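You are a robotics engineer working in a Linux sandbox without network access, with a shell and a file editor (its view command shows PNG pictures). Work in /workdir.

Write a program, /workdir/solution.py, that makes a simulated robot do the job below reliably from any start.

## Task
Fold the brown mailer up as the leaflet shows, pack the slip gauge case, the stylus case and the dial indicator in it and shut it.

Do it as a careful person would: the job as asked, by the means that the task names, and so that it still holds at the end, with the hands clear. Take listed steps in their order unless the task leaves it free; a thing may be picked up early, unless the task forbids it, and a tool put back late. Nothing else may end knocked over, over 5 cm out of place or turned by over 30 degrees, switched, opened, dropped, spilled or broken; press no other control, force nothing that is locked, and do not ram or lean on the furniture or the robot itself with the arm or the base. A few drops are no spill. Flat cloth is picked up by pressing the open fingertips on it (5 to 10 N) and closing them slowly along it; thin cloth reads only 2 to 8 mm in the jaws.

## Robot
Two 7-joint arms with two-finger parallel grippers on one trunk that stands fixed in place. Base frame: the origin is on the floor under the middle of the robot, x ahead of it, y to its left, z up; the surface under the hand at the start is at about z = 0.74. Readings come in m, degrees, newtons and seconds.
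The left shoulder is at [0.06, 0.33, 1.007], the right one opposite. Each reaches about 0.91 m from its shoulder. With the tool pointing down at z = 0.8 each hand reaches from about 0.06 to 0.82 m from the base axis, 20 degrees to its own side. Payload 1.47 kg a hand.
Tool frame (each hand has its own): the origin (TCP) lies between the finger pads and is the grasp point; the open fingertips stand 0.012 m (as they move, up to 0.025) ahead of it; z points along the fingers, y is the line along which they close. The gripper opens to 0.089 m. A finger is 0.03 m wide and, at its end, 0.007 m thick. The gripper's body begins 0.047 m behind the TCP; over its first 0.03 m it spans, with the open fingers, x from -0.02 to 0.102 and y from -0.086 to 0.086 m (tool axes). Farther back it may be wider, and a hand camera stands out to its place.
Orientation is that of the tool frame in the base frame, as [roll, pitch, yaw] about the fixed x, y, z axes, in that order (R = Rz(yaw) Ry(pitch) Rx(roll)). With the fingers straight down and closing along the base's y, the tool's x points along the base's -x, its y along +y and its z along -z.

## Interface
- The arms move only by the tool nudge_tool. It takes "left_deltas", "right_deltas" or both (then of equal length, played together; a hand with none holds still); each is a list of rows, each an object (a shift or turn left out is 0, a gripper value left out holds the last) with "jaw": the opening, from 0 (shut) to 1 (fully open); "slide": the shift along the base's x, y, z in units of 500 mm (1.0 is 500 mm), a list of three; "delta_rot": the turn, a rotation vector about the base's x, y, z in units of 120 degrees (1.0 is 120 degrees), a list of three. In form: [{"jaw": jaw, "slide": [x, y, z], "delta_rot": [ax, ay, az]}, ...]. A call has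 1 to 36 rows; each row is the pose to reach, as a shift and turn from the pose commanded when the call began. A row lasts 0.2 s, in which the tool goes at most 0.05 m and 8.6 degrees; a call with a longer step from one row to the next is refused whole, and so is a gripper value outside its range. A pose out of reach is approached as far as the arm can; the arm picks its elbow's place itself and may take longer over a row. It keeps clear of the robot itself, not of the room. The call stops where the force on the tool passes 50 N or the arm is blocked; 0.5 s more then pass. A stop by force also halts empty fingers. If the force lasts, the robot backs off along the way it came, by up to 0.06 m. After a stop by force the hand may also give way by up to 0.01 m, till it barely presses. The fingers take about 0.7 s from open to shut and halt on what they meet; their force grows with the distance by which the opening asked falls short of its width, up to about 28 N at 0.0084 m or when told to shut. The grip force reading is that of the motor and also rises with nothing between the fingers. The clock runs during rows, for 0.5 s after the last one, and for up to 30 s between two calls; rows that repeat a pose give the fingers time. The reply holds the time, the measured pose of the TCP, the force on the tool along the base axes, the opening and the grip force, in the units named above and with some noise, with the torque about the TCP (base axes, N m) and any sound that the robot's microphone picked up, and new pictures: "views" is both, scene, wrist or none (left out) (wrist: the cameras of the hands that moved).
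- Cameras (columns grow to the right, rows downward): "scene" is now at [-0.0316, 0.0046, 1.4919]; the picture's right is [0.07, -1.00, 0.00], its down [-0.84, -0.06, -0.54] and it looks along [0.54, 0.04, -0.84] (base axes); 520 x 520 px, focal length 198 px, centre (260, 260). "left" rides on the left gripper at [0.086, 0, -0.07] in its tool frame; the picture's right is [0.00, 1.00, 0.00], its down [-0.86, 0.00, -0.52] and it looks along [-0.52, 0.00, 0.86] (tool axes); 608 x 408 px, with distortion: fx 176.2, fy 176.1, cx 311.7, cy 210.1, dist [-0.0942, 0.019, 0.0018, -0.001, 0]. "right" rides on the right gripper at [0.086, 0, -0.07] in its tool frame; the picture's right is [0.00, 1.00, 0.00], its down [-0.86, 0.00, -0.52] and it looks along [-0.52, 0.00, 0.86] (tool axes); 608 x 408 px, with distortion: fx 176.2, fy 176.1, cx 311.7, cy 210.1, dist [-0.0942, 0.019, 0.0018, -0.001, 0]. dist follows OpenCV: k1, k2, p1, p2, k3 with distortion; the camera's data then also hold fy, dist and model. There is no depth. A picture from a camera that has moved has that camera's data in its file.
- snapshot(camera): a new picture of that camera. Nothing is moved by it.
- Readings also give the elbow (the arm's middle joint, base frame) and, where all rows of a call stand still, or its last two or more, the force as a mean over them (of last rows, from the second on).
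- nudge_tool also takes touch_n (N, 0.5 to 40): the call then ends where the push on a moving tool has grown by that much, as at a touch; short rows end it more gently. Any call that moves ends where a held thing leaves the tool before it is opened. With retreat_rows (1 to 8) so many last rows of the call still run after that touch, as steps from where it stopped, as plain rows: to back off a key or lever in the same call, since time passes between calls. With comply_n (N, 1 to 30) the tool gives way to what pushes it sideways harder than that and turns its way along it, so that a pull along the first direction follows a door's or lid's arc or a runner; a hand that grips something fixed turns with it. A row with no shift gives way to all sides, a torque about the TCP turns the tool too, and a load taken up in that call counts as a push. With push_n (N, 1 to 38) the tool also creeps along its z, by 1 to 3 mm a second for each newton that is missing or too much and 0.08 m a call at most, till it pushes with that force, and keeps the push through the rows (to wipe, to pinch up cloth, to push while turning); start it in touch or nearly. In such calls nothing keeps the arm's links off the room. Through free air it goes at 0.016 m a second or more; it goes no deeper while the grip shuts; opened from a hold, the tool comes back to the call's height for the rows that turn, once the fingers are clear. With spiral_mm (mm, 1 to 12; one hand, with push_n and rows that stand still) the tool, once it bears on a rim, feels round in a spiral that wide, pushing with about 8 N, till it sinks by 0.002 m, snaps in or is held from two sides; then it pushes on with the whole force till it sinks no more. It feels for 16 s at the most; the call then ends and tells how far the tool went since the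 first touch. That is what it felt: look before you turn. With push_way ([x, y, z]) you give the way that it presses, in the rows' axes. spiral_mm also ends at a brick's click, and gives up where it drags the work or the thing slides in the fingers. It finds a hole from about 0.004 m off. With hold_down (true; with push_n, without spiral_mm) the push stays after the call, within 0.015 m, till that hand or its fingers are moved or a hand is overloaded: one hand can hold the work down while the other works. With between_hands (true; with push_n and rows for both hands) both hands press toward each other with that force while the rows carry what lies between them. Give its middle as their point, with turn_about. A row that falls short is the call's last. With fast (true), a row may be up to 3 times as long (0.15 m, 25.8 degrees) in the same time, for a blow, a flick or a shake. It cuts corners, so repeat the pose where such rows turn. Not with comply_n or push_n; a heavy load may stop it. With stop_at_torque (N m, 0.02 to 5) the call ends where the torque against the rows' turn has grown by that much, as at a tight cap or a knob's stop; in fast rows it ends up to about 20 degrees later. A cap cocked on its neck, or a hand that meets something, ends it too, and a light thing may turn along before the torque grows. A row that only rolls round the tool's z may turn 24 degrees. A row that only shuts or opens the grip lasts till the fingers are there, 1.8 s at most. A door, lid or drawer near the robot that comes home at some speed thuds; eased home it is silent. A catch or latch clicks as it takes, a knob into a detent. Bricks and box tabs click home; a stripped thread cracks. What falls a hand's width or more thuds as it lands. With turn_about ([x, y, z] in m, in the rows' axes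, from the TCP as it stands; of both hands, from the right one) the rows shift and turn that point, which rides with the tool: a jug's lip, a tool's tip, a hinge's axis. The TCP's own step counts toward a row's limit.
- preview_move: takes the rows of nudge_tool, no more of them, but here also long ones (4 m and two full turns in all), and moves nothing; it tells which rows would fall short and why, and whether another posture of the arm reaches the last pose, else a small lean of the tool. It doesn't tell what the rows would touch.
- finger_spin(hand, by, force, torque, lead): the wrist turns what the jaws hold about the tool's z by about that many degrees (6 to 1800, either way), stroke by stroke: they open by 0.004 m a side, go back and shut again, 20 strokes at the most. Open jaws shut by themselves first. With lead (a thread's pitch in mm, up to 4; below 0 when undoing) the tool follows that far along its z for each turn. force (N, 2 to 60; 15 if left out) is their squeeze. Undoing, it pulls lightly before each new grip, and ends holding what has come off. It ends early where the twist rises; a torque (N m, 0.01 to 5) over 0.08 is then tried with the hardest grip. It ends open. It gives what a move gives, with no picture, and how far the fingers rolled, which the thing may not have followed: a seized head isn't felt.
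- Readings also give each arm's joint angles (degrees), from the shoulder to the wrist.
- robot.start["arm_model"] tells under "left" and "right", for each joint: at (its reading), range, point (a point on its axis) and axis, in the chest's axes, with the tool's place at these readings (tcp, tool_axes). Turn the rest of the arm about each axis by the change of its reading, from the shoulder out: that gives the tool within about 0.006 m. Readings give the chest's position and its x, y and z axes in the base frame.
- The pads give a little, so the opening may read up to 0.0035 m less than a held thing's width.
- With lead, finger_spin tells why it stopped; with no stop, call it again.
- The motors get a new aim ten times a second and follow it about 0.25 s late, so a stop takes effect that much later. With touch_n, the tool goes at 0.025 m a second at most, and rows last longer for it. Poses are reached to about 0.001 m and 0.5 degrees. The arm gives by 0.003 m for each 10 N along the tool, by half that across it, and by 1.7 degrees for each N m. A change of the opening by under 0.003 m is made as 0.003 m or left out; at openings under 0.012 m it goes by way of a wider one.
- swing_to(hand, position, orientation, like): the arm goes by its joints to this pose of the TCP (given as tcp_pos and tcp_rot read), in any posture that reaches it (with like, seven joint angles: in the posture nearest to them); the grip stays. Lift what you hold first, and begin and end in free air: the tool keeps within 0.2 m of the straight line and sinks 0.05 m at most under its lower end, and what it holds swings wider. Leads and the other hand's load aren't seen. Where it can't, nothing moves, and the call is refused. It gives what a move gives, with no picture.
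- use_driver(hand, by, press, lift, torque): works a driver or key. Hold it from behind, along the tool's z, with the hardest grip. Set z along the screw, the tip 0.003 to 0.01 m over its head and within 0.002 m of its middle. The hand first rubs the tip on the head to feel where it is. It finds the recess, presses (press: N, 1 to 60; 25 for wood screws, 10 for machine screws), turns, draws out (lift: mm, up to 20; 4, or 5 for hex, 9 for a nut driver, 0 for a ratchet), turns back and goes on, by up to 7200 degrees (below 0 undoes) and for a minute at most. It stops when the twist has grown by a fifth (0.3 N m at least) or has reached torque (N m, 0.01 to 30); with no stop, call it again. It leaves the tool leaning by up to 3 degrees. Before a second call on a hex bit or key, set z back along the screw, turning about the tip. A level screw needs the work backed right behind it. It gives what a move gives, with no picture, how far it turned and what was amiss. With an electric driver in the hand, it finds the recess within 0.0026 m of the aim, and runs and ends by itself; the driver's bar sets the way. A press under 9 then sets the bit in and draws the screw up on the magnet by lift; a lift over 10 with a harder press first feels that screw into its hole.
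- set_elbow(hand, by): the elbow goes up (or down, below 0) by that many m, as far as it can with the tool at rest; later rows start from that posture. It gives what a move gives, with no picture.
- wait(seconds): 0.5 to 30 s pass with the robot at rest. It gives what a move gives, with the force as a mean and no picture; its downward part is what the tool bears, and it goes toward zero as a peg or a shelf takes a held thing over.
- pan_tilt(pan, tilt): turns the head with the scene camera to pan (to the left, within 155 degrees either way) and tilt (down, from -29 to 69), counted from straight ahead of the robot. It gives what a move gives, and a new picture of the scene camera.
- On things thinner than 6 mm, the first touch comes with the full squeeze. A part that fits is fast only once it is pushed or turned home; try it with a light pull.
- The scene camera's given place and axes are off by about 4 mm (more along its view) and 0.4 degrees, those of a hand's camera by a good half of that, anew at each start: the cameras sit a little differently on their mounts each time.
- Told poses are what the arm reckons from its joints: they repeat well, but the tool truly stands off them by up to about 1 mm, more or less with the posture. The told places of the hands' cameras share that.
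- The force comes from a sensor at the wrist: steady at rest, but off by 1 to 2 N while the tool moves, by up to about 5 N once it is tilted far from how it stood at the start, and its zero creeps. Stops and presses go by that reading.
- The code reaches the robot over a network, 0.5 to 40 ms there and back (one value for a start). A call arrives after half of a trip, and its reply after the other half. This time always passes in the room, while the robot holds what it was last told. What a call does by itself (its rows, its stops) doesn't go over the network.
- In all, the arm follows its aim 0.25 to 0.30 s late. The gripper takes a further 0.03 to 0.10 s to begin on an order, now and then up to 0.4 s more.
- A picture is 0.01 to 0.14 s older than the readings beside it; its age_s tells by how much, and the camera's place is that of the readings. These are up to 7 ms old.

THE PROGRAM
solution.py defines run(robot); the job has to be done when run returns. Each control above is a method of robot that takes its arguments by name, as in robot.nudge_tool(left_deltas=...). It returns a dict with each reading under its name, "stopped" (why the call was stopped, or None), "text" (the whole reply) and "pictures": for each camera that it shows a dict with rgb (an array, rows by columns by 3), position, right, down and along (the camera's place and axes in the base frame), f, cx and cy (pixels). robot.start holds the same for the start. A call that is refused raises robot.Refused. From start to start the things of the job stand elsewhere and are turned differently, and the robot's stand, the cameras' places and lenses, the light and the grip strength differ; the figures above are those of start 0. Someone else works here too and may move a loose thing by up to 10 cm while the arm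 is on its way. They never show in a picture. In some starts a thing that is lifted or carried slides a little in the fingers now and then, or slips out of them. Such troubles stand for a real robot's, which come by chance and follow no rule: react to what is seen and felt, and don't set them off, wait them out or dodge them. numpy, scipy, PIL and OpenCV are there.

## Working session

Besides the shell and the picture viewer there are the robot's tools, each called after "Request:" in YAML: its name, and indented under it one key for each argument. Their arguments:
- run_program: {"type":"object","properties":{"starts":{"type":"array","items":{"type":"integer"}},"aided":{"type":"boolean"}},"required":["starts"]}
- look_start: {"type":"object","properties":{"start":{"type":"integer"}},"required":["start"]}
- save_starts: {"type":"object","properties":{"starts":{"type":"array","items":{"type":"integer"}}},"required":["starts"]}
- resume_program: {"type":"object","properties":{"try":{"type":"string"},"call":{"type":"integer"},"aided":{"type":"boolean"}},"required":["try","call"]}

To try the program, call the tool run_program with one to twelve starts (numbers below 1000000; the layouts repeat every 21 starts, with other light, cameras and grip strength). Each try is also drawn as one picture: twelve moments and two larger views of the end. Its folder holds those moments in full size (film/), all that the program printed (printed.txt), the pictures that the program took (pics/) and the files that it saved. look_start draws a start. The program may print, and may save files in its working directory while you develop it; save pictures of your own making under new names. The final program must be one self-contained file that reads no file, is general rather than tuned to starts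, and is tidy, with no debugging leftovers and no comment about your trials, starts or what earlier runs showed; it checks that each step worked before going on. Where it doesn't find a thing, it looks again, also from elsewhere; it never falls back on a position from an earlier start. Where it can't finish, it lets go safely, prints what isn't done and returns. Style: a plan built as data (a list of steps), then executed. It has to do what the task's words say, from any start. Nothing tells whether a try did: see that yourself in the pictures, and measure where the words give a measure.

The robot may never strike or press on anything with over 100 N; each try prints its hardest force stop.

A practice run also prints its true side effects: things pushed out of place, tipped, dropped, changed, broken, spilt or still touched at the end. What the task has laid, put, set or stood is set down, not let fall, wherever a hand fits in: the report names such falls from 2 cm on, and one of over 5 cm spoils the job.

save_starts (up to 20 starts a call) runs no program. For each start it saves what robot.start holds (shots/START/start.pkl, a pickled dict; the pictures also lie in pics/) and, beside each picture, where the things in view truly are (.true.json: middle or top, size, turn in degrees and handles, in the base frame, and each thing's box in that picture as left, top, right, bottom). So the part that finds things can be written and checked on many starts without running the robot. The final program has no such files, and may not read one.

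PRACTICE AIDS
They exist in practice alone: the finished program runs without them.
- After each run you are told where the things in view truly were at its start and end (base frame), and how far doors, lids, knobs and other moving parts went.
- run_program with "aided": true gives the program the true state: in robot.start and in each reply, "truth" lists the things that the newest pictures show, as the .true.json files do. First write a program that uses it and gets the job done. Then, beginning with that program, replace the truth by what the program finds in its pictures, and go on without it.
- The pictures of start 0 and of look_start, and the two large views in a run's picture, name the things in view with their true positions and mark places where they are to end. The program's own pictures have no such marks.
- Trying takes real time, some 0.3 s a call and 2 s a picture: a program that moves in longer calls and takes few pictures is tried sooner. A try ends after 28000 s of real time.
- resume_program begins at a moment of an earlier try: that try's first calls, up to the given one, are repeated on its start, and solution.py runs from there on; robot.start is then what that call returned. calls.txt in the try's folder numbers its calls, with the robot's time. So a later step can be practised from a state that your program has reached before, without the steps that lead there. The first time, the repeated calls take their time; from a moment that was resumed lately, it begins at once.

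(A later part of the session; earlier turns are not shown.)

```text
truly, at the end (base frame, m): brown mailer middle [0.486, 0.058, 0.741], turned -131.0 degrees; slip gauge case middle [0.532, -0.052, 0.749], turned -171.0 degrees; brown mailer inside top [0.489, 0.056, 0.743], turned -131.0 degrees; stylus case middle [0.664, -0.477, 0.748], turned -55.0 degrees; dial indicator middle [0.555, 0.467, 0.748], turned 147.0 degrees; brown mailer tuck flap middle [0.482, 0.061, 0.94], turned to 1.8 degrees (shut 90.0, open 0.0); brown mailer right lid wing middle [0.439, -0.049, 0.861], turned to -0.8 degrees (shut 90.0, open 0.0); brown mailer lid middle [0.512, 0.035, 0.86], turned to 25.8 degrees (shut 90.0, open 0.0); brown mailer left lid wing middle [0.585, 0.119, 0.861], turned to -1.2 degrees (shut 90.0, open 0.0); brown mailer left wall top middle [0.548, 0.13, 0.806], turned to 92.6 degrees (shut 90.0, open 0.0); brown mailer front wall middle [0.439, 0.099, 0.774], turned to 89.5 degrees (shut 90.0, open 0.0); brown mailer left front ear middle [0.522, 0.152, 0.773], turned to 89.5 degrees (shut 90.0, open 0.0); brown mailer left inner wall middle [0.546, 0.127, 0.774], turned to 86.7 degrees (shut 90.0, open 0.0); brown mailer right wall top middle [0.423, -0.014, 0.806], turned to 90.7 degrees (shut 90.0, open 0.0); brown mailer left outer wall middle [0.55, 0.132, 0.774], turned to 89.6 degrees (shut 90.0, open 0.0); brown mailer right outer wall middle [0.421, -0.016, 0.774], turned to 89.6 degrees (shut 90.0, open 0.0)
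truly, parts that move: brown mailer right inner wall turns from 90 (shut) to 0 (open) degrees: 0 at the start, -0.1 to 105.8 on the way, 88.6 at the end; brown mailer right wall top turns from 90 (shut) to 0 (open) degrees: 0 at the start, 0 to 95.9 on the way, 90.7 at the end; brown mailer right back ear turns from 90 (shut) to 0 (open) degrees: 0 at the start, -6.4 to 172 on the way, 89.5 at the end; brown mailer right outer wall turns from 90 (shut) to 0 (open) degrees: 0 at the start, 0 to 90.4 on the way, 89.6 at the end; brown mailer right lid wing turns from 90 (shut) to 0 (open) degrees: 0 at the start, -5.4 to 14.6 on the way, -0.8 at the end; brown mailer left front ear turns from 90 (shut) to 0 (open) degrees: -0 at the start, -1.7 to 172 on the way, 89.5 at the end; brown mailer left wall top turns from 90 (shut) to 0 (open) degrees: 0 at the start, -0.7 to 98.9 on the way, 92.6 at the end; brown mailer left inner wall turns from 90 (shut) to 0 (open) degrees: 0 at the start, 0 to 109.6 on the way, 86.7 at the end
Could not fold the front wall up: the front wall does not stay up.
Could not pack the slip gauge case: the slip gauge case slipped out of the fingers.
Could not pack the slip gauge case: the mailer is not to be seen in the state that it should be in.
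Could not pack the slip gauge case: the mailer is not to be seen in the state that it should be in.
Could not pack the slip gauge case: the mailer is not to be seen in the state that it should be in.
Could not pack the slip gauge case: the mailer is not to be seen in the state that it should be in.
Could not pack the slip gauge case: the mailer is not to be seen in the state that it should be in.
Not done: pack the slip gauge case; pack the stylus case; pack the dial indicator; fold the wings in; take hold of the tuck flap; fold the tuck flap; shut the lid.

start 12: the program ran to its end; ended at 567 s after 332 calls; force stops 0; side effects: none; picture: runs/051_start12/film.png
truly, at the start (base frame, m): brown mailer middle [0.588, 0.067, 0.741], turned 100.0 degrees; slip gauge case middle [0.625, -0.296, 0.749], turned 166.0 degrees; brown mailer inside top [0.584, 0.066, 0.743], turned 100.0 degrees; stylus case middle [0.482, -0.221, 0.748], turned 147.0 degrees; dial indicator middle [0.559, 0.422, 0.748], turned 74.0 degrees; brown mailer left lid wing middle [0.423, -0.075, 0.741], turned to 0.0 degrees (shut 90.0, open 0.0); brown mailer left back ear middle [0.518, -0.07, 0.741], turned to 0.0 degrees (shut 90.0, open 0.0); brown mailer lid middle [0.405, 0.034, 0.741], turned to -0.0 degrees (shut 90.0, open 0.0); brown mailer left wall top middle [0.618, -0.097, 0.741], turned to 0.0 degrees (shut 90.0, open 0.0); brown mailer left inner wall middle [0.624, -0.132, 0.741], turned to 0.0 degrees (shut 90.0, open 0.0); brown mailer left outer wall middle [0.611, -0.062, 0.741], turned to 0.0 degrees (shut 90.0, open 0.0); brown mailer back wall middle [0.496, 0.05, 0.741], turned to -0.0 degrees (shut 90.0, open 0.0); brown mailer tuck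 flap middle [0.317, 0.019, 0.741], turned to -0.0 degrees (shut 90.0, open 0.0); brown mailer right back ear middle [0.476, 0.171, 0.741], turned to 0.0 degrees (shut 90.0, open 0.0); brown mailer right lid wing middle [0.384, 0.144, 0.741], turned to 0.0 degrees (shut 90.0, open 0.0); brown mailer right outer wall middle [0.565, 0.196, 0.741], turned to 0.0 degrees (shut 90.0, open 0.0)
truly, at the end (base frame, m): brown mailer left wall top middle [0.502, 0.086, 0.806], turned to 92.9 degrees (shut 90.0, open 0.0); brown mailer right wall top middle [0.498, -0.105, 0.806], turned to 93.3 degrees (shut 90.0, open 0.0); brown mailer left lid wing middle [0.502, 0.078, 0.78], turned to 89.1 degrees (shut 90.0, open 0.0); brown mailer left outer wall middle [0.502, 0.089, 0.774], turned to 89.6 degrees (shut 90.0, open 0.0); brown mailer left inner wall middle [0.502, 0.082, 0.774], turned to 86.4 degrees (shut 90.0, open 0.0); brown mailer lid middle [0.5, -0.01, 0.804], turned to 91.0 degrees (shut 90.0, open 0.0); brown mailer right outer wall middle [0.498, -0.108, 0.774], turned to 89.6 degrees (shut 90.0, open 0.0); brown mailer right lid wing middle [0.499, -0.097, 0.78], turned to 88.0 degrees (shut 90.0, open 0.0); brown mailer right inner wall middle [0.498, -0.102, 0.774], turned to 87.0 degrees (shut 90.0, open 0.0); brown mailer front wall middle [0.438, -0.008, 0.774], turned to 89.2 degrees (shut 90.0, open 0.0); brown mailer tuck flap middle [0.441, -0.008, 0.773], turned to 88.6 degrees (shut 90.0, open 0.0); brown mailer back wall middle [0.561, -0.011, 0.774], turned to 91.2 degrees (shut 90.0, open 0.0)
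truly, parts that move: brown mailer left lid wing turns from 90 (shut) to 0 (open) degrees: 0 at the start, -5 to 91 on the way, 89.1 at the end; brown mailer left back ear turns from 90 (shut) to 0 (open) degrees: 0 at the start, -6.5 to 172 on the way, 89.6 at the end; brown mailer lid turns from 90 (shut) to 0 (open) degrees: -0 at the start, -2.4 to 91 on the way, 91 at the end; brown mailer left wall top turns from 90 (shut) to 0 (open) degrees: 0 at the start, -0.7 to 99 on the way, 92.9 at the end; brown mailer left inner wall turns from 90 (shut) to 0 (open) degrees: 0 at the start, 0 to 102.2 on the way, 86.4 at the end; brown mailer left outer wall turns from 90 (shut) to 0 (open) degrees: 0 at the start, 0 to 90.4 on the way, 89.6 at the end; brown mailer back wall turns from 90 (shut) to 0 (open) degrees: -0 at the start, -0 to 91.2 on the way, 91.2 at the end; brown mailer tuck flap turns from 90 (shut) to 0 (open) degrees: -0 at the start, -0 to 120.9 on the way, 88.6 at the end
The mailer is folded, packed and shut.

start 13: the program ran to its end; ended at 571 s after 328 calls; force stops 0; side effects: none; picture: runs/051_start13/film.png
truly, at the start (base frame, m): brown mailer middle [0.443, -0.08, 0.741], turned -112.0 degrees; slip gauge case middle [0.448, -0.427, 0.749], turned 70.0 degrees; brown mailer inside top [0.447, -0.081, 0.743], turned -112.0 degrees; stylus case middle [0.651, -0.335, 0.748], turned 172.0 degrees; dial indicator middle [0.432, 0.229, 0.748], turned -171.0 degrees; brown mailer left outer wall middle [0.493, 0.042, 0.741], turned to 0.0 degrees (shut 90.0, open 0.0); brown mailer left wall top middle [0.506, 0.075, 0.741], turned to 0.0 degrees (shut 90.0, open 0.0); brown mailer left front ear middle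 [0.404, 0.069, 0.741], turned to -0.0 degrees (shut 90.0, open 0.0); brown mailer left inner wall middle [0.52, 0.107, 0.741], turned to 0.0 degrees (shut 90.0, open 0.0); brown mailer left back ear middle [0.576, -0.001, 0.741], turned to 0.0 degrees (shut 90.0, open 0.0); brown mailer front wall middle [0.357, -0.044, 0.741], turned to 0.0 degrees (shut 90.0, open 0.0); brown mailer back wall middle [0.531, -0.115, 0.741], turned to -0.0 degrees (shut 90.0, open 0.0); brown mailer left lid wing middle [0.659, -0.047, 0.741], turned to 0.0 degrees (shut 90.0, open 0.0); brown mailer right inner wall middle [0.367, -0.267, 0.741], turned to 0.0 degrees (shut 90.0, open 0.0); brown mailer right back ear middle [0.483, -0.228, 0.741], turned to 0.0 degrees (shut 90.0, open 0.0); brown mailer right lid wing middle [0.575, -0.253, 0.741], turned to 0.0 degrees (shut 90.0, open 0.0)
truly, at the end (base frame, m): brown mailer left wall top middle [0.476, 0.038, 0.806], turned to 91.5 degrees (shut 90.0, open 0.0); brown mailer right wall top middle [0.479, -0.153, 0.806], turned to 91.7 degrees (shut 90.0, open 0.0); brown mailer left lid wing middle [0.477, 0.03, 0.78], turned to 89.1 degrees (shut 90.0, open 0.0); brown mailer left outer wall middle [0.476, 0.041, 0.774], turned to 89.6 degrees (shut 90.0, open 0.0); brown mailer left inner wall middle [0.476, 0.034, 0.774], turned to 87.9 degrees (shut 90.0, open 0.0); brown mailer lid middle [0.478, -0.057, 0.804], turned to 91.0 degrees (shut 90.0, open 0.0); brown mailer right outer wall middle [0.479, -0.156, 0.774], turned to 89.6 degrees (shut 90.0, open 0.0); brown mailer right lid wing middle [0.479, -0.145, 0.78], turned to 89.0 degrees (shut 90.0, open 0.0); brown mailer right inner wall middle [0.479, -0.149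, 0.774], turned to 87.7 degrees (shut 90.0, open 0.0); brown mailer front wall middle [0.416, -0.058, 0.774], turned to 89.2 degrees (shut 90.0, open 0.0); brown mailer back wall middle [0.538, -0.057, 0.774], turned to 91.2 degrees (shut 90.0, open 0.0); leaflet middle [0.756, 0.319, 0.873], turned -100.0 degrees
truly, parts that move: brown mailer left outer wall turns from 90 (shut) to 0 (open) degrees: 0 at the start, -0.1 to 90.4 on the way, 89.6 at the end; brown mailer left wall top turns from 90 (shut) to 0 (open) degrees: 0 at the start, -0.7 to 98.8 on the way, 91.5 at the end; brown mailer left front ear turns from 90 (shut) to 0 (open) degrees: -0 at the start, -1.4 to 172 on the way, 89.5 at the end; brown mailer left inner wall turns from 90 (shut) to 0 (open) degrees: 0 at the start, 0 to 108 on the way, 87.9 at the end; brown mailer left back ear turns from 90 (shut) to 0 (open) degrees: 0 at the start, -6.1 to 172 on the way, 89.6 at the end; brown mailer front wall turns from 90 (shut) to 0 (open) degrees: 0 at the start, 0 to 135.3 on the way, 89.2 at the end; brown mailer back wall turns from 90 (shut) to 0 (open) degrees: -0 at the start, -0 to 91.7 on the way, 91.2 at the end; brown mailer left lid wing turns from 90 (shut) to 0 (open) degrees: 0 at the start, -4.4 to 91.2 on the way, 89.1 at the end
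Could not set the walls square: the walls do not come upright.
The mailer is folded, packed and shut.

start 14: the program ran to its end; ended at 549 s after 330 calls; force stops 0; side effects: none; picture: runs/051_start14/film.png
truly, at the start (base frame, m): brown mailer middle [0.484, 0.007, 0.741], turned -98.0 degrees; slip gauge case middle [0.777, -0.346, 0.749], turned -138.0 degrees; brown mailer inside top [0.488, 0.007, 0.743], turned -98.0 degrees; stylus case middle [0.447, -0.288, 0.748], turned -54.0 degrees; dial indicator middle [0.523, 0.336, 0.748], turned -25.0 degrees; brown mailer left front ear middle [0.41, 0.141, 0.741], turned to -0.0 degrees (shut 90.0, open 0.0); brown mailer left wall top middle [0.508, 0.172, 0.741], turned to 0.0 degrees (shut 90.0, open 0.0); brown mailer left inner wall middle [0.513, 0.207, 0.741], turned to 0.0 degrees (shut 90.0, open 0.0); brown mailer left outer wall middle [0.503, 0.137, 0.741], turned to 0.0 degrees (shut 90.0, open 0.0); brown mailer front wall middle [0.391, 0.02, 0.741], turned to 0.0 degrees (shut 90.0, open 0.0); brown mailer left back ear middle [0.593, 0.115, 0.741], turned to 0.0 degrees (shut 90.0, open 0.0); brown mailer right inner wall middle [0.455, -0.193, 0.741], turned to 0.0 degrees (shut 90.0, open 0.0); brown mailer right wall top middle [0.46, -0.158, 0.741], turned to 0.0 degrees (shut 90.0, open 0.0); brown mailer back wall middle [0.577, -0.006, 0.741], turned to -0.0 degrees (shut 90.0, open 0.0); brown mailer right outer wall middle [0.465, -0.123, 0.741], turned to 0.0 degrees (shut 90.0, open 0.0); brown mailer right front ear middle [0.375, -0.101, 0.741], turned to -0.0 degrees (shut 90.0, open 0.0)
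truly, at the end (base frame, m): brown mailer left wall top middle [0.503, 0.085, 0.806], turned to 90.7 degrees (shut 90.0, open 0.0); brown mailer right wall top middle [0.499, -0.105, 0.807], turned to 90.4 degrees (shut 90.0, open 0.0); brown mailer left lid wing middle [0.504, 0.078, 0.78], turned to 89.1 degrees (shut 90.0, open 0.0); brown mailer left outer wall middle [0.503, 0.089, 0.774], turned to 89.6 degrees (shut 90.0, open 0.0); brown mailer left inner wall middle [0.503, 0.082, 0.774], turned to 88.6 degrees (shut 90.0, open 0.0); brown mailer lid middle [0.501, -0.01, 0.804], turned to 91.0 degrees (shut 90.0, open 0.0); brown mailer right outer wall middle [0.499, -0.108, 0.774], turned to 89.6 degrees (shut 90.0, open 0.0); brown mailer right lid wing middle [0.5, -0.097, 0.78], turned to 89.0 degrees (shut 90.0, open 0.0); brown mailer right inner wall middle [0.499, -0.101, 0.774], turned to 89.1 degrees (shut 90.0, open 0.0); brown mailer front wall middle [0.439, -0.008, 0.774], turned to 89.2 degrees (shut 90.0, open 0.0); brown mailer tuck flap middle [0.442, -0.008, 0.773], turned to 88.6 degrees (shut 90.0, open 0.0); brown mailer back wall middle [0.562, -0.011, 0.774], turned to 91.2 degrees (shut 90.0, open 0.0)
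truly, parts that move: brown mailer left front ear turns from 90 (shut) to 0 (open) degrees: -0 at the start, -0.7 to 172 on the way, 89.5 at the end; brown mailer left wall top turns from 90 (shut) to 0 (open) degrees: 0 at the start, -0.7 to 98.2 on the way, 90.7 at the end; brown mailer left inner wall turns from 90 (shut) to 0 (open) degrees: 0 at the start, 0 to 109.2 on the way, 88.6 at the end; brown mailer left outer wall turns from 90 (shut) to 0 (open) degrees: 0 at the start, -0.2 to 90.4 on the way, 89.6 at the end; brown mailer front wall turns from 90 (shut) to 0 (open) degrees: 0 at the start, 0 to 134.6 on the way, 89.2 at the end; brown mailer left back ear turns from 90 (shut) to 0 (open) degrees: 0 at the start, -6.3 to 172 on the way, 89.6 at the end; brown mailer right inner wall turns from 90 (shut) to 0 (open) degrees: 0 at the start, 0 to 109.8 on the way, 89.1 at the end; brown mailer right wall top turns from 90 (shut) to 0 (open) degrees: 0 at the start, 0 to 98.7 on the way, 90.4 at the end
Could not fold the front wall up: the front wall does not stay up.
The mailer is folded, packed and shut.

start 34: the program ran to its end; ended at 488 s after 296 calls; force stops 1, the hardest at 54 N; side effects: none; picture: runs/051_start34/film.png
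truly, at the start (base frame, m): brown mailer middle [0.443, -0.08, 0.741], turned -112.0 degrees; slip gauge case middle [0.448, -0.427, 0.749], turned 70.0 degrees; brown mailer inside top [0.447, -0.081, 0.743], turned -112.0 degrees; stylus case middle [0.651, -0.335, 0.748], turned 172.0 degrees; dial indicator middle [0.432, 0.229, 0.748], turned -171.0 degrees; brown mailer left outer wall middle [0.493, 0.042, 0.741], turned to 0.0 degrees (shut 90.0, open 0.0); brown mailer left wall top middle [0.506, 0.075, 0.741], turned to 0.0 degrees (shut 90.0, open 0.0); brown mailer left front ear middle [0.404, 0.069, 0.741], turned to -0.0 degrees (shut 90.0, open 0.0); brown mailer left inner wall middle [0.52, 0.107, 0.741], turned to 0.0 degrees (shut 90.0, open 0.0); brown mailer left back ear middle [0.576, -0.001, 0.741], turned to 0.0 degrees (shut 90.0, open 0.0); brown mailer front wall middle [0.357, -0.044, 0.741], turned to 0.0 degrees (shut 90.0, open 0.0); brown mailer right inner wall middle [0.367, -0.267, 0.741], turned to 0.0 degrees (shut 90.0, open 0.0); brown mailer back wall middle [0.531, -0.115, 0.741], turned to -0.0 degrees (shut 90.0, open 0.0); brown mailer right back ear middle [0.483, -0.228, 0.741], turned to 0.0 degrees (shut 90.0, open 0.0); brown mailer right lid wing middle [0.575, -0.253, 0.741], turned to 0.0 degrees (shut 90.0, open 0.0); brown mailer right wall top middle [0.38, -0.234, 0.741], turned to 0.0 degrees (shut 90.0, open 0.0)
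truly, at the end (base frame, m): brown mailer middle [0.461, -0.004, 0.741], turned -81.0 degrees; slip gauge case middle [0.478, -0.064, 0.752], turned -171.0 degrees; brown mailer inside top [0.465, -0.004, 0.743], turned -81.0 degrees; stylus case middle [0.473, -0.026, 0.751], turned 9.0 degrees; dial indicator middle [0.469, 0.034, 0.751], turned 97.0 degrees; brown mailer tuck flap middle [0.534, 0.007, 0.95], turned to -36.4 degrees (shut 90.0, open 0.0); brown mailer lid middle [0.52, 0.005, 0.866], turned to 1.8 degrees (shut 90.0, open 0.0); brown mailer left lid wing middle [0.504, 0.115, 0.867], turned to -1.2 degrees (shut 90.0, open 0.0); brown mailer right lid wing middle [0.537, -0.105, 0.867], turned to -0.7 degrees (shut 90.0, open 0.0); brown mailer left wall top middle [0.447, 0.09, 0.806], turned to 91.6 degrees (shut 90.0, open 0.0); brown mailer back wall middle [0.522, 0.005, 0.774], turned to 90.1 degrees (shut 90.0, open 0.0); brown mailer left inner wall middle [0.448, 0.086, 0.774], turned to 87.8 degrees (shut 90.0, open 0.0); brown mailer right wall top middle [0.476, -0.098, 0.807], turned to 90.3 degrees (shut 90.0, open 0.0); brown mailer left outer wall middle [0.447, 0.093, 0.774], turned to 89.6 degrees (shut 90.0, open 0.0); brown mailer left front ear middle [0.414, 0.085, 0.773], turned to 89.5 degrees (shut 90.0, open 0.0); brown mailer front wall middle [0.401, -0.013, 0.774], turned to 89.9 degrees (shut 90.0, open 0.0)
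truly, parts that move: brown mailer left outer wall turns from 90 (shut) to 0 (open) degrees: 0 at the start, -0.1 to 90.4 on the way, 89.6 at the end; brown mailer left wall top turns from 90 (shut) to 0 (open) degrees: 0 at the start, -0.7 to 98.5 on the way, 91.6 at the end; brown mailer left front ear turns from 90 (shut) to 0 (open) degrees: -0 at the start, -1.3 to 172 on the way, 89.5 at the end; brown mailer left inner wall turns from 90 (shut) to 0 (open) degrees: 0 at the start, 0 to 108.7 on the way, 87.8 at the end; brown mailer left back ear turns from 90 (shut) to 0 (open) degrees: 0 at the start, -5.9 to 172 on the way, 89.5 at the end; brown mailer front wall turns from 90 (shut) to 0 (open) degrees: 0 at the start, 0 to 135.2 on the way, 89.9 at the end; brown mailer right inner wall turns from 90 (shut) to 0 (open) degrees: 0 at the start, 0 to 109.4 on the way, 89.1 at the end; brown mailer back wall turns from 90 (shut) to 0 (open) degrees: -0 at the start, -0 to 90.7 on the way, 90.1 at the end
Could not fold the wings in: stopped in row 4 (left hand): the force on the tool passed its limit at 54 N (the readings are from after the stop); the commanded pose is now the measured one.
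Not done: fold the wings in; take hold of the tuck flap; fold the tuck flap; shut the lid.

start 15: the program ran to its end; ended at 576 s after 332 calls; force stops 0; side effects: none; picture: runs/051_start15/film.png
truly, at the start (base frame, m): brown mailer middle [0.513, -0.21, 0.741], turned -37.0 degrees; slip gauge case middle [0.39, -0.479, 0.749], turned 18.0 degrees; brown mailer inside top [0.516, -0.207, 0.743], turned -37.0 degrees; stylus case middle [0.513, -0.457, 0.748], turned -119.0 degrees; dial indicator middle [0.588, 0.229, 0.748], turned 53.0 degrees; brown mailer left lid wing middle [0.539, 0.007, 0.741], turned to 0.0 degrees (shut 90.0, open 0.0); brown mailer left back ear middle [0.472, -0.062, 0.741], turned to 0.0 degrees (shut 90.0, open 0.0); brown mailer lid middle [0.627, -0.062, 0.741], turned to -0.0 degrees (shut 90.0, open 0.0); brown mailer tuck flap middle [0.681, 0.009, 0.741], turned to -0.0 degrees (shut 90.0, open 0.0); brown mailer back wall middle [0.571, -0.135, 0.741], turned to -0.0 degrees (shut 90.0, open 0.0); brown mailer left outer wall middle [0.409, -0.13, 0.741], turned to 0.0 degrees (shut 90.0, open 0.0); brown mailer left wall top middle [0.381, -0.108, 0.741], turned to 0.0 degrees (shut 90.0, open 0.0); brown mailer left inner wall middle [0.353, -0.087, 0.741], turned to 0.0 degrees (shut 90.0, open 0.0); brown mailer right lid wing middle [0.715, -0.129, 0.741], turned to 0.0 degrees (shut 90.0, open 0.0); brown mailer right front ear middle [0.554, -0.358, 0.741], turned to -0.0 degrees (shut 90.0, open 0.0); brown mailer front wall middle [0.456, -0.284, 0.741], turned to 0.0 degrees (shut 90.0, open 0.0)
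truly, at the end (base frame, m): brown mailer left wall top middle [0.492, 0.085, 0.806], turned to 92.3 degrees (shut 90.0, open 0.0); brown mailer right wall top middle [0.487, -0.105, 0.806], turned to 91.5 degrees (shut 90.0, open 0.0); brown mailer left lid wing middle [0.492, 0.077, 0.78], turned to 89.1 degrees (shut 90.0, open 0.0); brown mailer left outer wall middle [0.492, 0.089, 0.774], turned to 89.6 degrees (shut 90.0, open 0.0); brown mailer left inner wall middle [0.492, 0.081, 0.774], turned to 87.1 degrees (shut 90.0, open 0.0); brown mailer lid middle [0.49, -0.01, 0.804], turned to 91.0 degrees (shut 90.0, open 0.0); brown mailer right outer wall middle [0.487, -0.108, 0.774], turned to 89.6 degrees (shut 90.0, open 0.0); brown mailer right lid wing middle [0.488, -0.097, 0.78], turned to 89.0 degrees (shut 90.0, open 0.0); brown mailer right inner wall middle [0.487, -0.101, 0.774], turned to 87.9 degrees (shut 90.0, open 0.0); brown mailer front wall middle [0.428, -0.008, 0.774], turned to 89.2 degrees (shut 90.0, open 0.0); brown mailer tuck flap middle [0.431, -0.008, 0.773], turned to 88.6 degrees (shut 90.0, open 0.0); brown mailer back wall middle [0.55, -0.011, 0.774], turned to 91.2 degrees (shut 90.0, open 0.0)
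truly, parts that move: brown mailer left lid wing turns from 90 (shut) to 0 (open) degrees: 0 at the start, -5 to 90.6 on the way, 89.1 at the end; brown mailer left back ear turns from 90 (shut) to 0 (open) degrees: 0 at the start, -6.5 to 172 on the way, 89.6 at the end; brown mailer lid turns from 90 (shut) to 0 (open) degrees: -0 at the start, -2.2 to 91 on the way, 91 at the end; brown mailer tuck flap turns from 90 (shut) to 0 (open) degrees: -0 at the start, -0.2 to 114.3 on the way, 88.6 at the end; brown mailer back wall turns from 90 (shut) to 0 (open) degrees: -0 at the start, -0 to 91.2 on the way, 91.2 at the end; brown mailer left outer wall turns from 90 (shut) to 0 (open) degrees: 0 at the start, -0.3 to 90.4 on the way, 89.6 at the end; brown mailer left wall top turns from 90 (shut) to 0 (open) degrees: 0 at the start, -0.7 to 98.6 on the way, 92.3 at the end; brown mailer left inner wall turns from 90 (shut) to 0 (open) degrees: 0 at the start, 0 to 101.5 on the way, 87.1 at the end
Could not fold the front wall up: the front wall does not stay up.
The mailer is folded, packed and shut.

start 16: the program ran to its end; ended at 516 s after 302 calls; force stops 0; side effects: none; picture: runs/051_start16/film.png
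truly, at the start (base frame, m): brown mailer middle [0.472, -0.034, 0.741], turned -62.0 degrees; slip gauge case middle [0.474, -0.425, 0.749], turned -122.0 degrees; brown mailer inside top [0.475, -0.032, 0.743], turned -62.0 degrees; stylus case middle [0.718, -0.181, 0.748], turned -82.0 degrees; dial indicator middle [0.566, 0.279, 0.748], turned -180.0 degrees; brown mailer left outer wall middle [0.41, 0.081, 0.741], turned to 0.0 degrees (shut 90.0, open 0.0); brown mailer left back ear middle [0.496, 0.118, 0.741], turned to 0.0 degrees (shut 90.0, open 0.0); brown mailer left wall top middle [0.393, 0.113, 0.741], turned to 0.0 degrees (shut 90.0, open 0.0); brown mailer left inner wall middle [0.377, 0.144, 0.741], turned to 0.0 degrees (shut 90.0, open 0.0); brown mailer back wall middle [0.555, 0.01, 0.741], turned to -0.0 degrees (shut 90.0, open 0.0); brown mailer left front ear middle [0.332, 0.03, 0.741], turned to -0.0 degrees (shut 90.0, open 0.0); brown mailer left lid wing middle [0.585, 0.152, 0.741], turned to 0.0 degrees (shut 90.0, open 0.0); brown mailer right inner wall middle [0.567, -0.212, 0.741], turned to 0.0 degrees (shut 90.0, open 0.0); brown mailer right wall top middle [0.551, -0.181, 0.741], turned to 0.0 degrees (shut 90.0, open 0.0); brown mailer right front ear middle [0.448, -0.186, 0.741], turned to -0.0 degrees (shut 90.0, open 0.0); brown mailer front wall middle [0.389, -0.078, 0.741], turned to 0.0 degrees (shut 90.0, open 0.0)
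truly, at the end (base frame, m): brown mailer left wall top middle [0.503, 0.086, 0.806], turned to 92.6 degrees (shut 90.0, open 0.0); brown mailer right wall top middle [0.499, -0.104, 0.806], turned to 92.0 degrees (shut 90.0, open 0.0); brown mailer left lid wing middle [0.503, 0.078, 0.78], turned to 89.1 degrees (shut 90.0, open 0.0); brown mailer left outer wall middle [0.503, 0.089, 0.774], turned to 89.6 degrees (shut 90.0, open 0.0); brown mailer left inner wall middle [0.502, 0.082, 0.774], turned to 86.8 degrees (shut 90.0, open 0.0); brown mailer lid middle [0.501, -0.009, 0.804], turned to 91.0 degrees (shut 90.0, open 0.0); brown mailer right outer wall middle [0.499, -0.108, 0.774], turned to 89.6 degrees (shut 90.0, open 0.0); brown mailer right lid wing middle [0.5, -0.097, 0.78], turned to 88.3 degrees (shut 90.0, open 0.0); brown mailer right inner wall middle [0.499, -0.101, 0.774], turned to 88.1 degrees (shut 90.0, open 0.0); brown mailer front wall middle [0.439, -0.008, 0.774], turned to 89.2 degrees (shut 90.0, open 0.0); brown mailer tuck flap middle [0.442, -0.008, 0.773], turned to 88.6 degrees (shut 90.0, open 0.0); brown mailer back wall middle [0.562, -0.01, 0.774], turned to 91.2 degrees (shut 90.0, open 0.0)
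truly, parts that move: brown mailer left outer wall turns from 90 (shut) to 0 (open) degrees: 0 at the start, -0.2 to 90.4 on the way, 89.6 at the end; brown mailer left back ear turns from 90 (shut) to 0 (open) degrees: 0 at the start, -6.4 to 172 on the way, 89.6 at the end; brown mailer left wall top turns from 90 (shut) to 0 (open) degrees: 0 at the start, -0.7 to 98.6 on the way, 92.6 at the end; brown mailer left inner wall turns from 90 (shut) to 0 (open) degrees: 0 at the start, 0 to 109 on the way, 86.8 at the end; brown mailer back wall turns from 90 (shut) to 0 (open) degrees: -0 at the start, -0 to 91.2 on the way, 91.2 at the end; brown mailer left front ear turns from 90 (shut) to 0 (open) degrees: -0 at the start, -1 to 172 on the way, 89.5 at the end; brown mailer left lid wing turns from 90 (shut) to 0 (open) degrees: 0 at the start, -4.5 to 91.2 on the way, 89.1 at the end; brown mailer right inner wall turns from 90 (shut) to 0 (open) degrees: 0 at the start, -0.1 to 109.6 on the way, 88.1 at the end
The mailer is folded, packed and shut.

start 19: the program ran to its end; ended at 568 s after 338 calls; force stops 1, the hardest at 50 N; side effects: none; picture: runs/051_start19/film.png
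truly, at the start (base frame, m): brown mailer middle [0.468, 0.047, 0.741], turned -113.0 degrees; slip gauge case middle [0.515, -0.344, 0.749], turned -144.0 degrees; brown mailer inside top [0.472, 0.045, 0.743], turned -113.0 degrees; stylus case middle [0.626, -0.238, 0.748], turned -114.0 degrees; dial indicator middle [0.599, 0.403, 0.748], turned 37.0 degrees; brown mailer right inner wall middle [0.389, -0.139, 0.741], turned to 0.0 degrees (shut 90.0, open 0.0); brown mailer right wall top middle [0.403, -0.106, 0.741], turned to 0.0 degrees (shut 90.0, open 0.0); brown mailer right outer wall middle [0.417, -0.073, 0.741], turned to 0.0 degrees (shut 90.0, open 0.0); brown mailer right back ear middle [0.505, -0.102, 0.741], turned to 0.0 degrees (shut 90.0, open 0.0); brown mailer left front ear middle [0.431, 0.196, 0.741], turned to -0.0 degrees (shut 90.0, open 0.0); brown mailer right front ear middle [0.335, -0.029, 0.741], turned to -0.0 degrees (shut 90.0, open 0.0); brown mailer right lid wing middle [0.597, -0.129, 0.741], turned to 0.0 degrees (shut 90.0, open 0.0); brown mailer front wall middle [0.382, 0.084, 0.741], turned to 0.0 degrees (shut 90.0, open 0.0); brown mailer left outer wall middle [0.52, 0.167, 0.741], turned to 0.0 degrees (shut 90.0, open 0.0); brown mailer left wall top middle [0.534, 0.2, 0.741], turned to 0.0 degrees (shut 90.0, open 0.0); brown mailer left inner wall middle [0.548, 0.233, 0.741], turned to 0.0 degrees (shut 90.0, open 0.0)
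truly, at the end (base frame, m): brown mailer left wall top middle [0.496, 0.087, 0.806], turned to 92.5 degrees (shut 90.0, open 0.0); brown mailer right wall top middle [0.496, -0.103, 0.806], turned to 92.1 degrees (shut 90.0, open 0.0); brown mailer left lid wing middle [0.496, 0.079, 0.78], turned to 89.1 degrees (shut 90.0, open 0.0); brown mailer left outer wall middle [0.496, 0.09, 0.774], turned to 89.6 degrees (shut 90.0, open 0.0); brown mailer left inner wall middle [0.496, 0.083, 0.774], turned to 86.9 degrees (shut 90.0, open 0.0); brown mailer lid middle [0.496, -0.008, 0.804], turned to 91.0 degrees (shut 90.0, open 0.0); brown mailer right outer wall middle [0.496, -0.107, 0.774], turned to 89.6 degrees (shut 90.0, open 0.0); brown mailer right lid wing middle [0.497, -0.096, 0.78], turned to 88.9 degrees (shut 90.0, open 0.0); brown mailer right inner wall middle [0.496, -0.1, 0.774], turned to 87.4 degrees (shut 90.0, open 0.0); brown mailer front wall middle [0.434, -0.008, 0.774], turned to 89.2 degrees (shut 90.0, open 0.0); brown mailer back wall middle [0.557, -0.008, 0.774], turned to 91.2 degrees (shut 90.0, open 0.0)
truly, parts that move: brown mailer right inner wall turns from 90 (shut) to 0 (open) degrees: 0 at the start, 0 to 100.2 on the way, 87.4 at the end; brown mailer right wall top turns from 90 (shut) to 0 (open) degrees: 0 at the start, 0 to 98.6 on the way, 92.1 at the end; brown mailer right outer wall turns from 90 (shut) to 0 (open) degrees: 0 at the start, 0 to 90.5 on the way, 89.6 at the end; brown mailer right back ear turns from 90 (shut) to 0 (open) degrees: 0 at the start, -6.1 to 172 on the way, 89.6 at the end; brown mailer left front ear turns from 90 (shut) to 0 (open) degrees: -0 at the start, -1.4 to 172 on the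 way, 89.5 at the end; brown mailer right front ear turns from 90 (shut) to 0 (open) degrees: -0 at the start, -1.4 to 172 on the way, 89.6 at the end; brown mailer right lid wing turns from 90 (shut) to 0 (open) degrees: 0 at the start, -4.4 to 90.8 on the way, 88.9 at the end; brown mailer front wall turns from 90 (shut) to 0 (open) degrees: 0 at the start, 0 to 135.2 on the way, 89.2 at the end
Could not fold the front wall up: stopped in row 4 (right hand): the force on the tool passed its limit at 50 N (the readings are from after the stop); the commanded pose is now the measured one.
The mailer is folded, packed and shut.
```

```bash
cd /workdir; cp src/e_job.py /tmp/e_job_051.py; python3 dev/sum.py 051 | grep -v '^1 .*hover' | awk '/^## 051_start5$/{skip=1} /^## 051_start9/{skip=0} !skip' | cut -c1-170 | head -190
```

```text
## 051_start12
0 site [495. -10. -90.] 364 0
3   astray left [ 1.7  0.7 -2.6] 0.1 0.5 166.4
16   packed slip gauge case (array([60.,  2., 12.]), 90, 0)
17   packed stylus case (array([19.,  3., 11.]), -91, 0)
18   packed dial indicator (array([-36.,   9.,  11.]), -89, 0)
19 NOTE skew -0.02379900034243576
22 entered t557 L(-24,-22,85)F(0,-1,3)w44 R(93,11,72)F(1,-2,15)w0 B(0,4,1;-1) lid=67 tf=119  QLIM
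22 end t567 P(500.8,-9.2,-90.3) front wall~89 back wall~89 lid~88  bw=91 fw=89 lid=91 
22 END real 1118
moves ppsssssss walls [89.4, 88.7] errs 0.1,-1.2 -0.5,-0.7 -0.9,-1.0 -1.1,-0.6 -0.6,-0.3 -0.8,-0.2 -1.2,0.1 -0.7,-0.8 -1.3,-0.4 -0.2,0.7 -0.2,-1.6 -0.9,-1.4 -0.2,-1.2 -0.
## 051_start13
0 site [475. -60. -90.] 324 0
4 eased t164 L(-28,-6,5)F(-5,-4,21)w0 R(92,181,75)F(1,0,0)w0 B(-3,5,1;3) bw=40 rlw=3 
7 <run_path>.Trouble: the walls do not come upright
7 failed t300 L(-93,-1,14)F(1,-1,2)w3 R(148,-61,180)F(-0,0,-0)w89 B(2,-2,1;0) 
16   packed slip gauge case (array([59.,  4., 12.]), -89, 0)
17   packed stylus case (array([19.,  4., 11.]), 90, 0)
18   packed dial indicator (array([-35.,  -5.,  11.]), 90, 0)
19 bitten t514 L(-116,53,147)F(-1,0,-0)w22 R(116,52,147)F(0,-0,0)w22 B(5,0,2;-1) llw=18 rlw=16 
19 pinched t516 L(-107,40,146)F(-3,1,-0)w3 R(108,39,147)F(3,-0,0)w3 B(0,3,1;-4) llw=54 rlw=45 
19 NOTE skew -3.8484553679627993
19 tilted t521 L(-86,-24,83)F(3,-3,-1)w3 R(86,-14,96)F(-3,1,1)w3 B(-1,6,3;-0)t1 llw=91 rlw=90 
20 astride t532 L(-87,-24,83)F(1,-2,-1)w3 R(58,-64,158)F(-0,0,-0)w40 B(-2,7,2;1)t1 lid=51 
21 straddled t546 L(-25,-26,135)F(-1,2,1)w75 R(58,-63,158)F(-0,-1,2)w3 B(-1,6,1;1) 
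22 entered t560 L(-25,-21,84)F(1,-3,1)w44 R(95,12,70)F(1,-0,15)w0 B(-2,7,1;-0) lid=68 tf=119  QLIM
22   astray left [-5.   0.5 -7.1] 1.1 0.9 569.2
22 end t571 P(477.2,-56.2,-88.5) front wall~89 back wall~89 lid~87  bw=91 fw=89 lid=91 
22 END real 1097
moves ppps walls [89.6, 86.5] errs -0.6,-3.6 0.5,-0.5 0.2,-1.4 0.2,-1.3 0.3,-1.1 0.7,-0.9 0.6,-0.6 0.9,-1.2 1.0,-1.4 1.1,-1.7 1.6,-1.9 1.3,-1.7 0.8,-2.2 1.0,-1.1 1.2,-1.7
## 051_start14
0 site [495. -10. -90.] 368 0
1   items {'slip': None, 'styl': array([ 446., -289.,  -54.]), 'dial': array([534., 450., 234.])}
1   items {'slip': None, 'styl': array([ 455., -480.,  -58.]), 'dial': array([534., 450., 234.])}
1   items {'slip': None, 'styl': array([ 455., -480.,  -58.]), 'dial': array([534., 450., 234.])}
3 arc t110 L(-30,-72,45)F(0,0,0)w0 R(-16,53,4)F(2,4,23)w0 B(-3,13,1;-0) fw=8 
3 <run_path>.Trouble: the front wall does not stay up
3 failed t121 L(-144,-60,180)F(1,-0,0)w89 R(146,-56,180)F(0,-0,0)w89 B(-1,-1,1;1)  
4 eased t184 L(-30,-6,5)F(-5,-4,22)w0 R(90,181,75)F(0,0,0)w0 B(-6,5,1;3) bw=41 
16   packed slip gauge case (array([58.,  4., 12.]), 89, 0)
17   packed stylus case (array([19.,  4., 11.]), 90, 0)
18   packed dial indicator (array([-34.,   8.,  11.]), -90, 0)
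19 NOTE skew 0.11466344595153544
22 entered t539 L(-25,-21,85)F(-2,-2,5)w45 R(94,11,71)F(0,-1,15)w0 B(-2,6,1;-1) lid=67 riw=89 rwt=90 tf=117  QLIM
22 end t549 P(500.5,-10.7,-90.5) front wall~89 back wall~89 lid~88  bw=91 fw=89 liw=89 lid=91 riw=89 rwt=90 
22 END real 1067
moves ppps walls [90.7, 88.5] errs -1.1,0.1 -0.6,-0.2 -0.6,-0.5 -0.7,-0.6 -0.7,-0.0 -1.1,0.2 -0.4,-0.7 -1.2,0.3 -1.0,0.3 0.3,-0.9 -0.4,-0.1 -0.6,-1.0 0.6,-0.2 -0.6,-1.0 -
## 051_start15
0 site [480. -10. -90.] 312 0
3 <run_path>.Trouble: the front wall does not stay up
3 failed t139 L(-144,-59,179)F(-0,0,-0)w89 R(146,-54,180)F(-1,0,0)w89 B(-0,-0,1;-0)  
16   packed slip gauge case (array([59.,  7., 12.]), -90, 0)
17   packed stylus case (array([21.,  8., 11.]), 93, 0)
18   packed dial indicator (array([-34.,   8.,  11.]), -90, 0)
19 NOTE skew 0.7954574169386603
22 tucked t564 L(-25,-15,101)F(-3,-5,2)w43 R(93,12,71)F(0,-0,14)w0 B(-0,10,1;-1) lid=59 tf=114 
22 entered t565 L(-25,-23,82)F(1,-3,1)w44 R(93,12,71)F(-1,1,15)w0 B(-0,10,1;-1) lid=71 tf=111  QLIM
22 turned t567 L(-25,-39,98)F(-1,2,2)w69 R(93,12,71)F(-0,0,16)w0 B(-0,10,1;-1) lid=71 tf=103 
22 pressed t572 L(-24,-41,65)F(-1,3,6)w71 R(93,12,71)F(-0,0,16)w0 B(-0,10,1;-1) lid=91 tf=89 
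22 end t576 P(489.0,-9.9,-90.2) front wall~89 back wall~89 lid~87  bw=91 fw=89 lid=91 
22 END real 1163
moves ppsss walls [90.8, 88.0] errs -0.8,0.6 0.5,-0.4 -0.0,-0.2 -0.1,-0.2 0.4,-0.2 0.2,-0.1 0.4,-0.8 0.1,0.4 -0.1,0.5 0.9,-1.1 -0.5,-0.5 1.8,-0.8 0.4,-0.7 0.7,-1.1 0.6,-1
## 051_start16
0 site [495. -10. -90.] 320 0
1   items {'slip': array([ 469., -488.,  -58.]), 'styl': None, 'dial': array([560., 454.,  57.])}
1   items {'slip': array([ 468., -487.,  -58.]), 'styl': None, 'dial': array([559., 454.,  57.])}
4   astray right [-1.3 -0.7 -2. ] 0.7 1.7 183.2
16   packed slip gauge case (array([59.,  3., 12.]), 90, 0)
17   packed stylus case (array([20.,  7., 11.]), 91, 0)
18   packed dial indicator (array([-35.,  -3.,  11.]), 92, 0)
19 NOTE skew -0.3511962209242796
22 tucked t504 L(-25,-15,102)F(-1,-4,1)w43 R(93,11,71)F(1,1,14)w0 B(-1,8,1;-2) lid=58 tf=117 
22 entered t506 L(-25,-22,85)F(-1,-3,3)w45 R(93,11,71)F(2,-0,16)w0 B(-1,8,1;-2) lid=67 tf=115  QLIM
22 turned t508 L(-25,-39,98)F(-1,1,2)w69 R(93,11,71)F(2,-0,15)w0 B(-1,8,1;-2) lid=70 tf=103 
22 pressed t512 L(-24,-39,65)F(-1,3,6)w72 R(93,11,71)F(2,0,14)w0 B(-1,8,1;-2) lid=91 tf=89 
22 end t516 P(501.4,-11.0,-90.5) front wall~89 back wall~89 lid~87  bw=91 fw=89 lid=91 
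22 END real 1044
moves ppps walls [89.9, 87.0] errs -0.9,1.1 -0.1,-0.2 -0.6,-1.0 -0.7,-0.9 -1.0,-0.8 -0.9,-0.2 -0.9,-0.0 0.3,-0.5 -0.9,-0.8 -0.9,-1.8 0.4,-0.4 -0.1,-1.5 0.5,-2.4 0.4,-1.3 
## 051_start19
0 site [495. -10. -90.] 316 0
1   items {'slip': array([ 512., -481.,  -57.]), 'styl': None, 'dial': array([593., 456., 237.])}
1   items {'slip': array([ 514., -485.,  -57.]), 'styl': None, 'dial': array([593., 456., 237.])}
3 STOP stopped in row 4 (right hand): the force on the tool passed its limit at 50 N (the readings are from after the stop); the commanded pose is now the measured one
3 <run_path>.Trouble: stopped in row 4 (right hand): the force on the tool passed its limit at 50 N (the readings are from after the stop); the commanded pose is now the 
3 failed t116 L(-31,-126,25)F(0,0,-0)w0 R(-16,52,5)F(-0,-1,2)w0 B(-2,12,1;-1) fw=4 
3   items {'slip': array([ 512., -481.,  -57.]), 'styl': None, 'dial': array([594., 457., 237.])}
3 stroked t139 L(-138,-2,4)F(1,1,4)w0 R(91,11,3)F(1,1,3)w0 B(-23,-24,2;3)  
3   items {'slip': array([ 512., -481.,  -57.]), 'styl': None, 'dial': array([594., 457., 237.])}
3   astray left [ 2.8  0.5 -0.2] 0.2 0.7 163.3
16   packed slip gauge case (array([57.,  3., 12.]), 90, 0)
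17   packed stylus case (array([18.,  3., 11.]), 90, 0)
18   packed dial indicator (array([-35.,   7.,  11.]), -91, 0)
19 NOTE skew 0.08247792512241858
22 entered t557 L(-25,-21,85)F(1,-0,3)w44 R(94,12,71)F(1,-1,15)w0 B(-1,6,1;-1) lid=67 tf=118  QLIM
22 end t568 P(496.6,-8.7,-89.4) front wall~89 back wall~89 lid~88  bw=91 fw=89 lid=91 
22 END real 1102
moves ppps walls [88.3, 87.0] errs -0.3,-0.2 -0.6,-0.6 -0.8,-1.1 -0.5,-0.5 -0.7,-1.4 -0.7,-1.1 -0.9,-0.4 -0.6,-0.3 -0.6,-0.2 -0.1,-1.4 -0.7,-1.4 -0.7,-1.5 0.4,-1.7 0.1,-2
## 051_start2
0 site [495. -10. -90.] 368 0
1   items {'slip': array([ 475., -481.,  -58.]), 'styl': array([ 588., -474.,  -55.]), 'dial': None}
4 eased t161 L(-29,-7,5)F(-4,-5,22)w0 R(92,181,73)F(0,-0,-0)w0 B(-4,4,1;3) bw=40 
16 STOP stopped in row 9 (right hand): the held thing left the tool; the commanded pose is now the measured one
16 <run_path>.Trouble: the slip gauge case slipped out of the fingers
16 failed t384 L(-290,-40,199)F(-0,0,-0)w89 R(264,-30,30)F(0,-0,-0)w0 B(0,-2,1;0) 
16   hover slip gauge case [ 462. -274.    0.] None [ 465. -341.  164.] [  7.   7.   0. 130.   2.  52.   6.]
16   packed slip gauge case (array([58.,  9., 12.]), 92, 0)
17   packed stylus case (array([19.,  1., 11.]), -90, 0)
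18   packed dial indicator (array([-35.,  -4.,  11.]), 91, 0)
19 NOTE skew -0.4574757910573055
19 tilted t519 L(-86,-20,88)F(1,3,1)w3 R(87,-19,90)F(-3,0,-2)w3 B(0,5,2;0) llw=90 rlw=91 
20 astride t531 L(-87,-20,88)F(-0,3,-0)w3 R(59,-64,158)F(-1,-0,-1)w40 B(-1,5,2;0) lid=52 
22 entered t559 L(-25,-22,85)F(-0,-0,4)w44 R(95,12,69)F(1,-2,15)w0 B(-2,7,1;-1) lid=67 tf=117  QLIM
22 end t570 P(502.1,-6.5,-89.8) front wall~89 back wall~89 lid~88  bw=91 fw=89 lid=91 
22 END real 1074
moves pppss walls [88.6, 87.6] errs 0.0,-1.6 -0.1,-1.2 -0.9,-0.9 -1.1,-0.5 -0.4,-0.6 -0.5,-1.0 -0.6,-0.8 0.5,-1.3 0.0,-0.4 0.7,-0.9 0.3,-1.2 0.3,-1.8 0.3,-1.7 0.3,-1.7 0.
## 051_start34
0 site [470. -60. -90.] 316 0
4 eased t182 L(-29,-6,5)F(-6,-4,22)w0 R(91,182,75)F(0,0,0)w0 B(-5,5,1;3) bw=40 rlw=2 
16   packed slip gauge case (array([59.,  3., 12.]), -90, 0)
17   packed stylus case (array([20.,  4., 11.]), 90, 0)
18   packed dial indicator (array([-36.,  -3.,  11.]), 89, 0)
19 over t484 L(-113,61,197)F(3,0,8)w72 R(117,61,192)F(0,0,0)w66 B(-55,-4,8;4)t4 lid=-1 riw=89 rwt=90 
19 STOP stopped in row 4 (left hand): the force on the tool passed its limit at 54 N (the readings are from after the stop); the commanded pose is now the measured one
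19 <run_path>.Trouble: stopped in row 4 (left hand): the force on the tool passed its limit at 54 N (the readings are from after the stop); the commanded pose is now the 
19 failed t485 L(-100,63,187)F(-0,1,-1)w79 R(117,61,143)F(0,1,-0)w40 B(-55,-10,1;9) riw=89 rwt=90 tf=-36 
19 END real 948
moves pppss walls [90.2, 86.6] errs -1.4,-0.7 -0.5,-1.0 0.1,-0.7 0.3,-0.4 0.2,-0.2 -1.3,-0.8 -1.5,-0.2 0.1,-1.3 -1.4,-1.2 1.3,-0.9 0.1,-1.2 -0.3,-2.4 -0.0,-2.2 -0.4,-2.4 
## 051_start9
0 site [495. -10. -90.] 308 0
1   items {'slip': array([ 482., -477.,  -57.]), 'styl': None, 'dial': array([545., 459.,  57.])}
1   items {'slip': array([ 483., -477.,  -57.]), 'styl': None, 'dial': array([546., 459.,  57.])}
3 <run_path>.Trouble: the front wall does not stay up
3 failed t120 L(-143,-61,180)F(-0,0,0)w89 R(145,-56,180)F(0,1,0)w89 B(0,-1,2;1)  
3   items {'slip': array([ 485., -478.,  -57.]), 'styl': None, 'dial': array([549., 454.,  57.])}
3 stroked t135 L(-108,2,4)F(-1,2,4)w0 R(117,49,4)F(-0,-2,4)w0 B(8,-4,1;6)  
3   astray left [-1.7  0.3 -2.2] 0.5 0.5 135.9
3   items {'slip': array([ 486., -479.,  -57.]), 'styl': None, 'dial': array([549., 454.,  57.])}
16 STOP stopped in row 15 (right hand): the held thing left the tool; the commanded pose is now the measured one
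16 <run_path>.Trouble: the slip gauge case slipped out of the fingers
16 failed t417 L(-289,-40,199)F(-0,0,0)w89 R(118,-6,87)F(1,0,-1)w0 B(-1,-2,1;0) riw=88 
16   hover slip gauge case [ 484. -129.    0.] None [ 480. -182.    0.] [  20.    6.    7.  136.  -11.   30. -144.]
16 inside t456 L(-230,-76,318)F(0,0,0)w89 R(21,12,53)F(13,-3,42)w44 B(-83,-63,12;-34)t10 lid=17 riw=88 
16 set t456 L(-230,-75,318)F(0,0,0)w89 R(20,14,57)F(3,-2,9)w44 B(-87,-65,7;-31)t5 riw=88 
16   fit 1 [500.5 -16.6 -89.2] [7.3 4.3 3.1] 34 582
16   fit 5 [ 474.    90.5 -122.3] [2.  1.4 0.8] 58 438
16   fit 5 [ 480.    87.  -124.6] [1.8 1.3 0.7] 77 457
16   fit 1 [502.4 -10.2 -87.5] [2.7 3.4 1.8] 13 704
16   fit 5 [ 455.2   96.5 -119.3] [0.5 0.6 0.4] 281 301
16   fit 5 [ 455.2   96.5 -119.3] [0.5 0.6 0.4] 277 301
16 <run_path>.Trouble: the mailer is not to be seen in the state that it should be in
16 failed t470 L(-205,-90,290)F(0,-0,0)w89 R(206,-90,289)F(1,-0,0)w89 B(-109,-42,1;-29) lid=20 
16   fit 1 [481.7  -5.4 -89.2] [2.3 7.3 1.9] 30 636
16   fit 5 [ 476.    82.8 -120.2] [0.8 1.2 0.3] 151 385
16   fit 5 [ 476.8   84.1 -120.2] [0.8 1.3 0.3] 139 383
16   fit 1 [500.2  -7.6 -85.4] [4.4 3.4 2.8] 8 703
16   fit 5 [ 465.5   84.9 -121.5] [0.5 0.6 0.5] 297 296
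16   fit 5 [ 465.5   84.9 -121.5] [0.5 0.6 0.4] 297 297
16 <run_path>.Trouble: the mailer is not to be seen in the state that it should be in
16 failed t483 L(-205,-90,290)F(0,0,0)w89 R(205,-90,291)F(0,0,0)w89 B(-97,-31,1;-31) lid=22 
16   fit 1 [494.9 -10.5 -90. ] [5.2 9.  3.6] 5 605
16   fit 5 [ 484.4   73.3 -123.1] [0.5 0.8 0.3] 198 310
16   fit 5 [ 484.5   73.4 -123.1] [0.5 0.8 0.3] 197 307
16   fit 1 [484.8 -16.6 -88.6] [4.8 3.4 3.9] 5 713
16   fit 5 [ 479.7   67.8 -124. ] [0.5 0.7 0.5] 258 291
16   fit 5 [ 479.7   67.8 -123.9] [0.5 0.7 0.5] 261 295
16 <run_path>.Trouble: the mailer is not to be seen in the state that it should be in
16 failed t496 L(-205,-90,290)F(-0,-0,0)w89 R(205,-90,289)F(1,0,-0)w89 B(-80,-17,1;-34) lid=26 
16   fit 1 [490.9  -9.8 -88.6] [2.8 2.7 2. ] 6 543
16   fit 5 [ 487.3   56.6 -131.3] [0.4 0.4 0.4] 268 186
16   fit 5 [ 487.3   56.6 -131.3] [0.4 0.4 0.4] 264 188
16   fit 1 [486.8 -16.7 -87.4] [3.4 2.6 2.6] 12 677
16   fit 5 [ 487.4   56.2 -130.9] [0.6 0.7 0.6] 250 307
16   fit 5 [ 487.6   56.7 -132. ] [0.7 0.8 0.6] 262 309
16 <run_path>.Trouble: the mailer is not to be seen in the state that it should be in
16 failed t510 L(-205,-90,290)F(-0,0,0)w89 R(205,-89,291)F(0,0,-0)w89 B(-68,-9,1;-41) lid=26 
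16   fit 1 [491.2 -10.  -88.6] [2.6 2.7 1.8] 9 566
16   fit 5 [ 487.3   56.3 -131.3] [0.4 0.4 0.3] 263 186
16   fit 5 [ 487.3   56.3 -131.3] [0.4 0.4 0.3] 265 184
16   fit 1 [486.7 -16.  -87.5] [2.8 2.5 2.2] 18 666
16   fit 5 [ 487.5   56.2 -131.7] [0.6 0.7 0.6] 251 306
16   fit 5 [ 487.5   56.3 -131.7] [0.6 0.7 0.6] 253 305
16 <run_path>.Trouble: the mailer is not to be seen in the state that it should be in
16 failed t523 L(-204,-90,290)F(0,-0,0)w89 R(205,-90,291)F(0,0,-0)w89 B(-68,-9,1;-41) lid=26 
16 END real 1059
moves ppps walls [89.5, 85.8] errs 1.0,1.8 -1.3,-1.3 0.0,-1.3 -0.5,-1.2 -1.0,-0.6 -0.5,-0.8 -0.6,-0.7 -0.6,-0.4 -1.2,-0.8 -1.0,-0.6 -0.2,-0.7 -1.0,-0.8 -2.0,-1.0 1.3,-2.1
```

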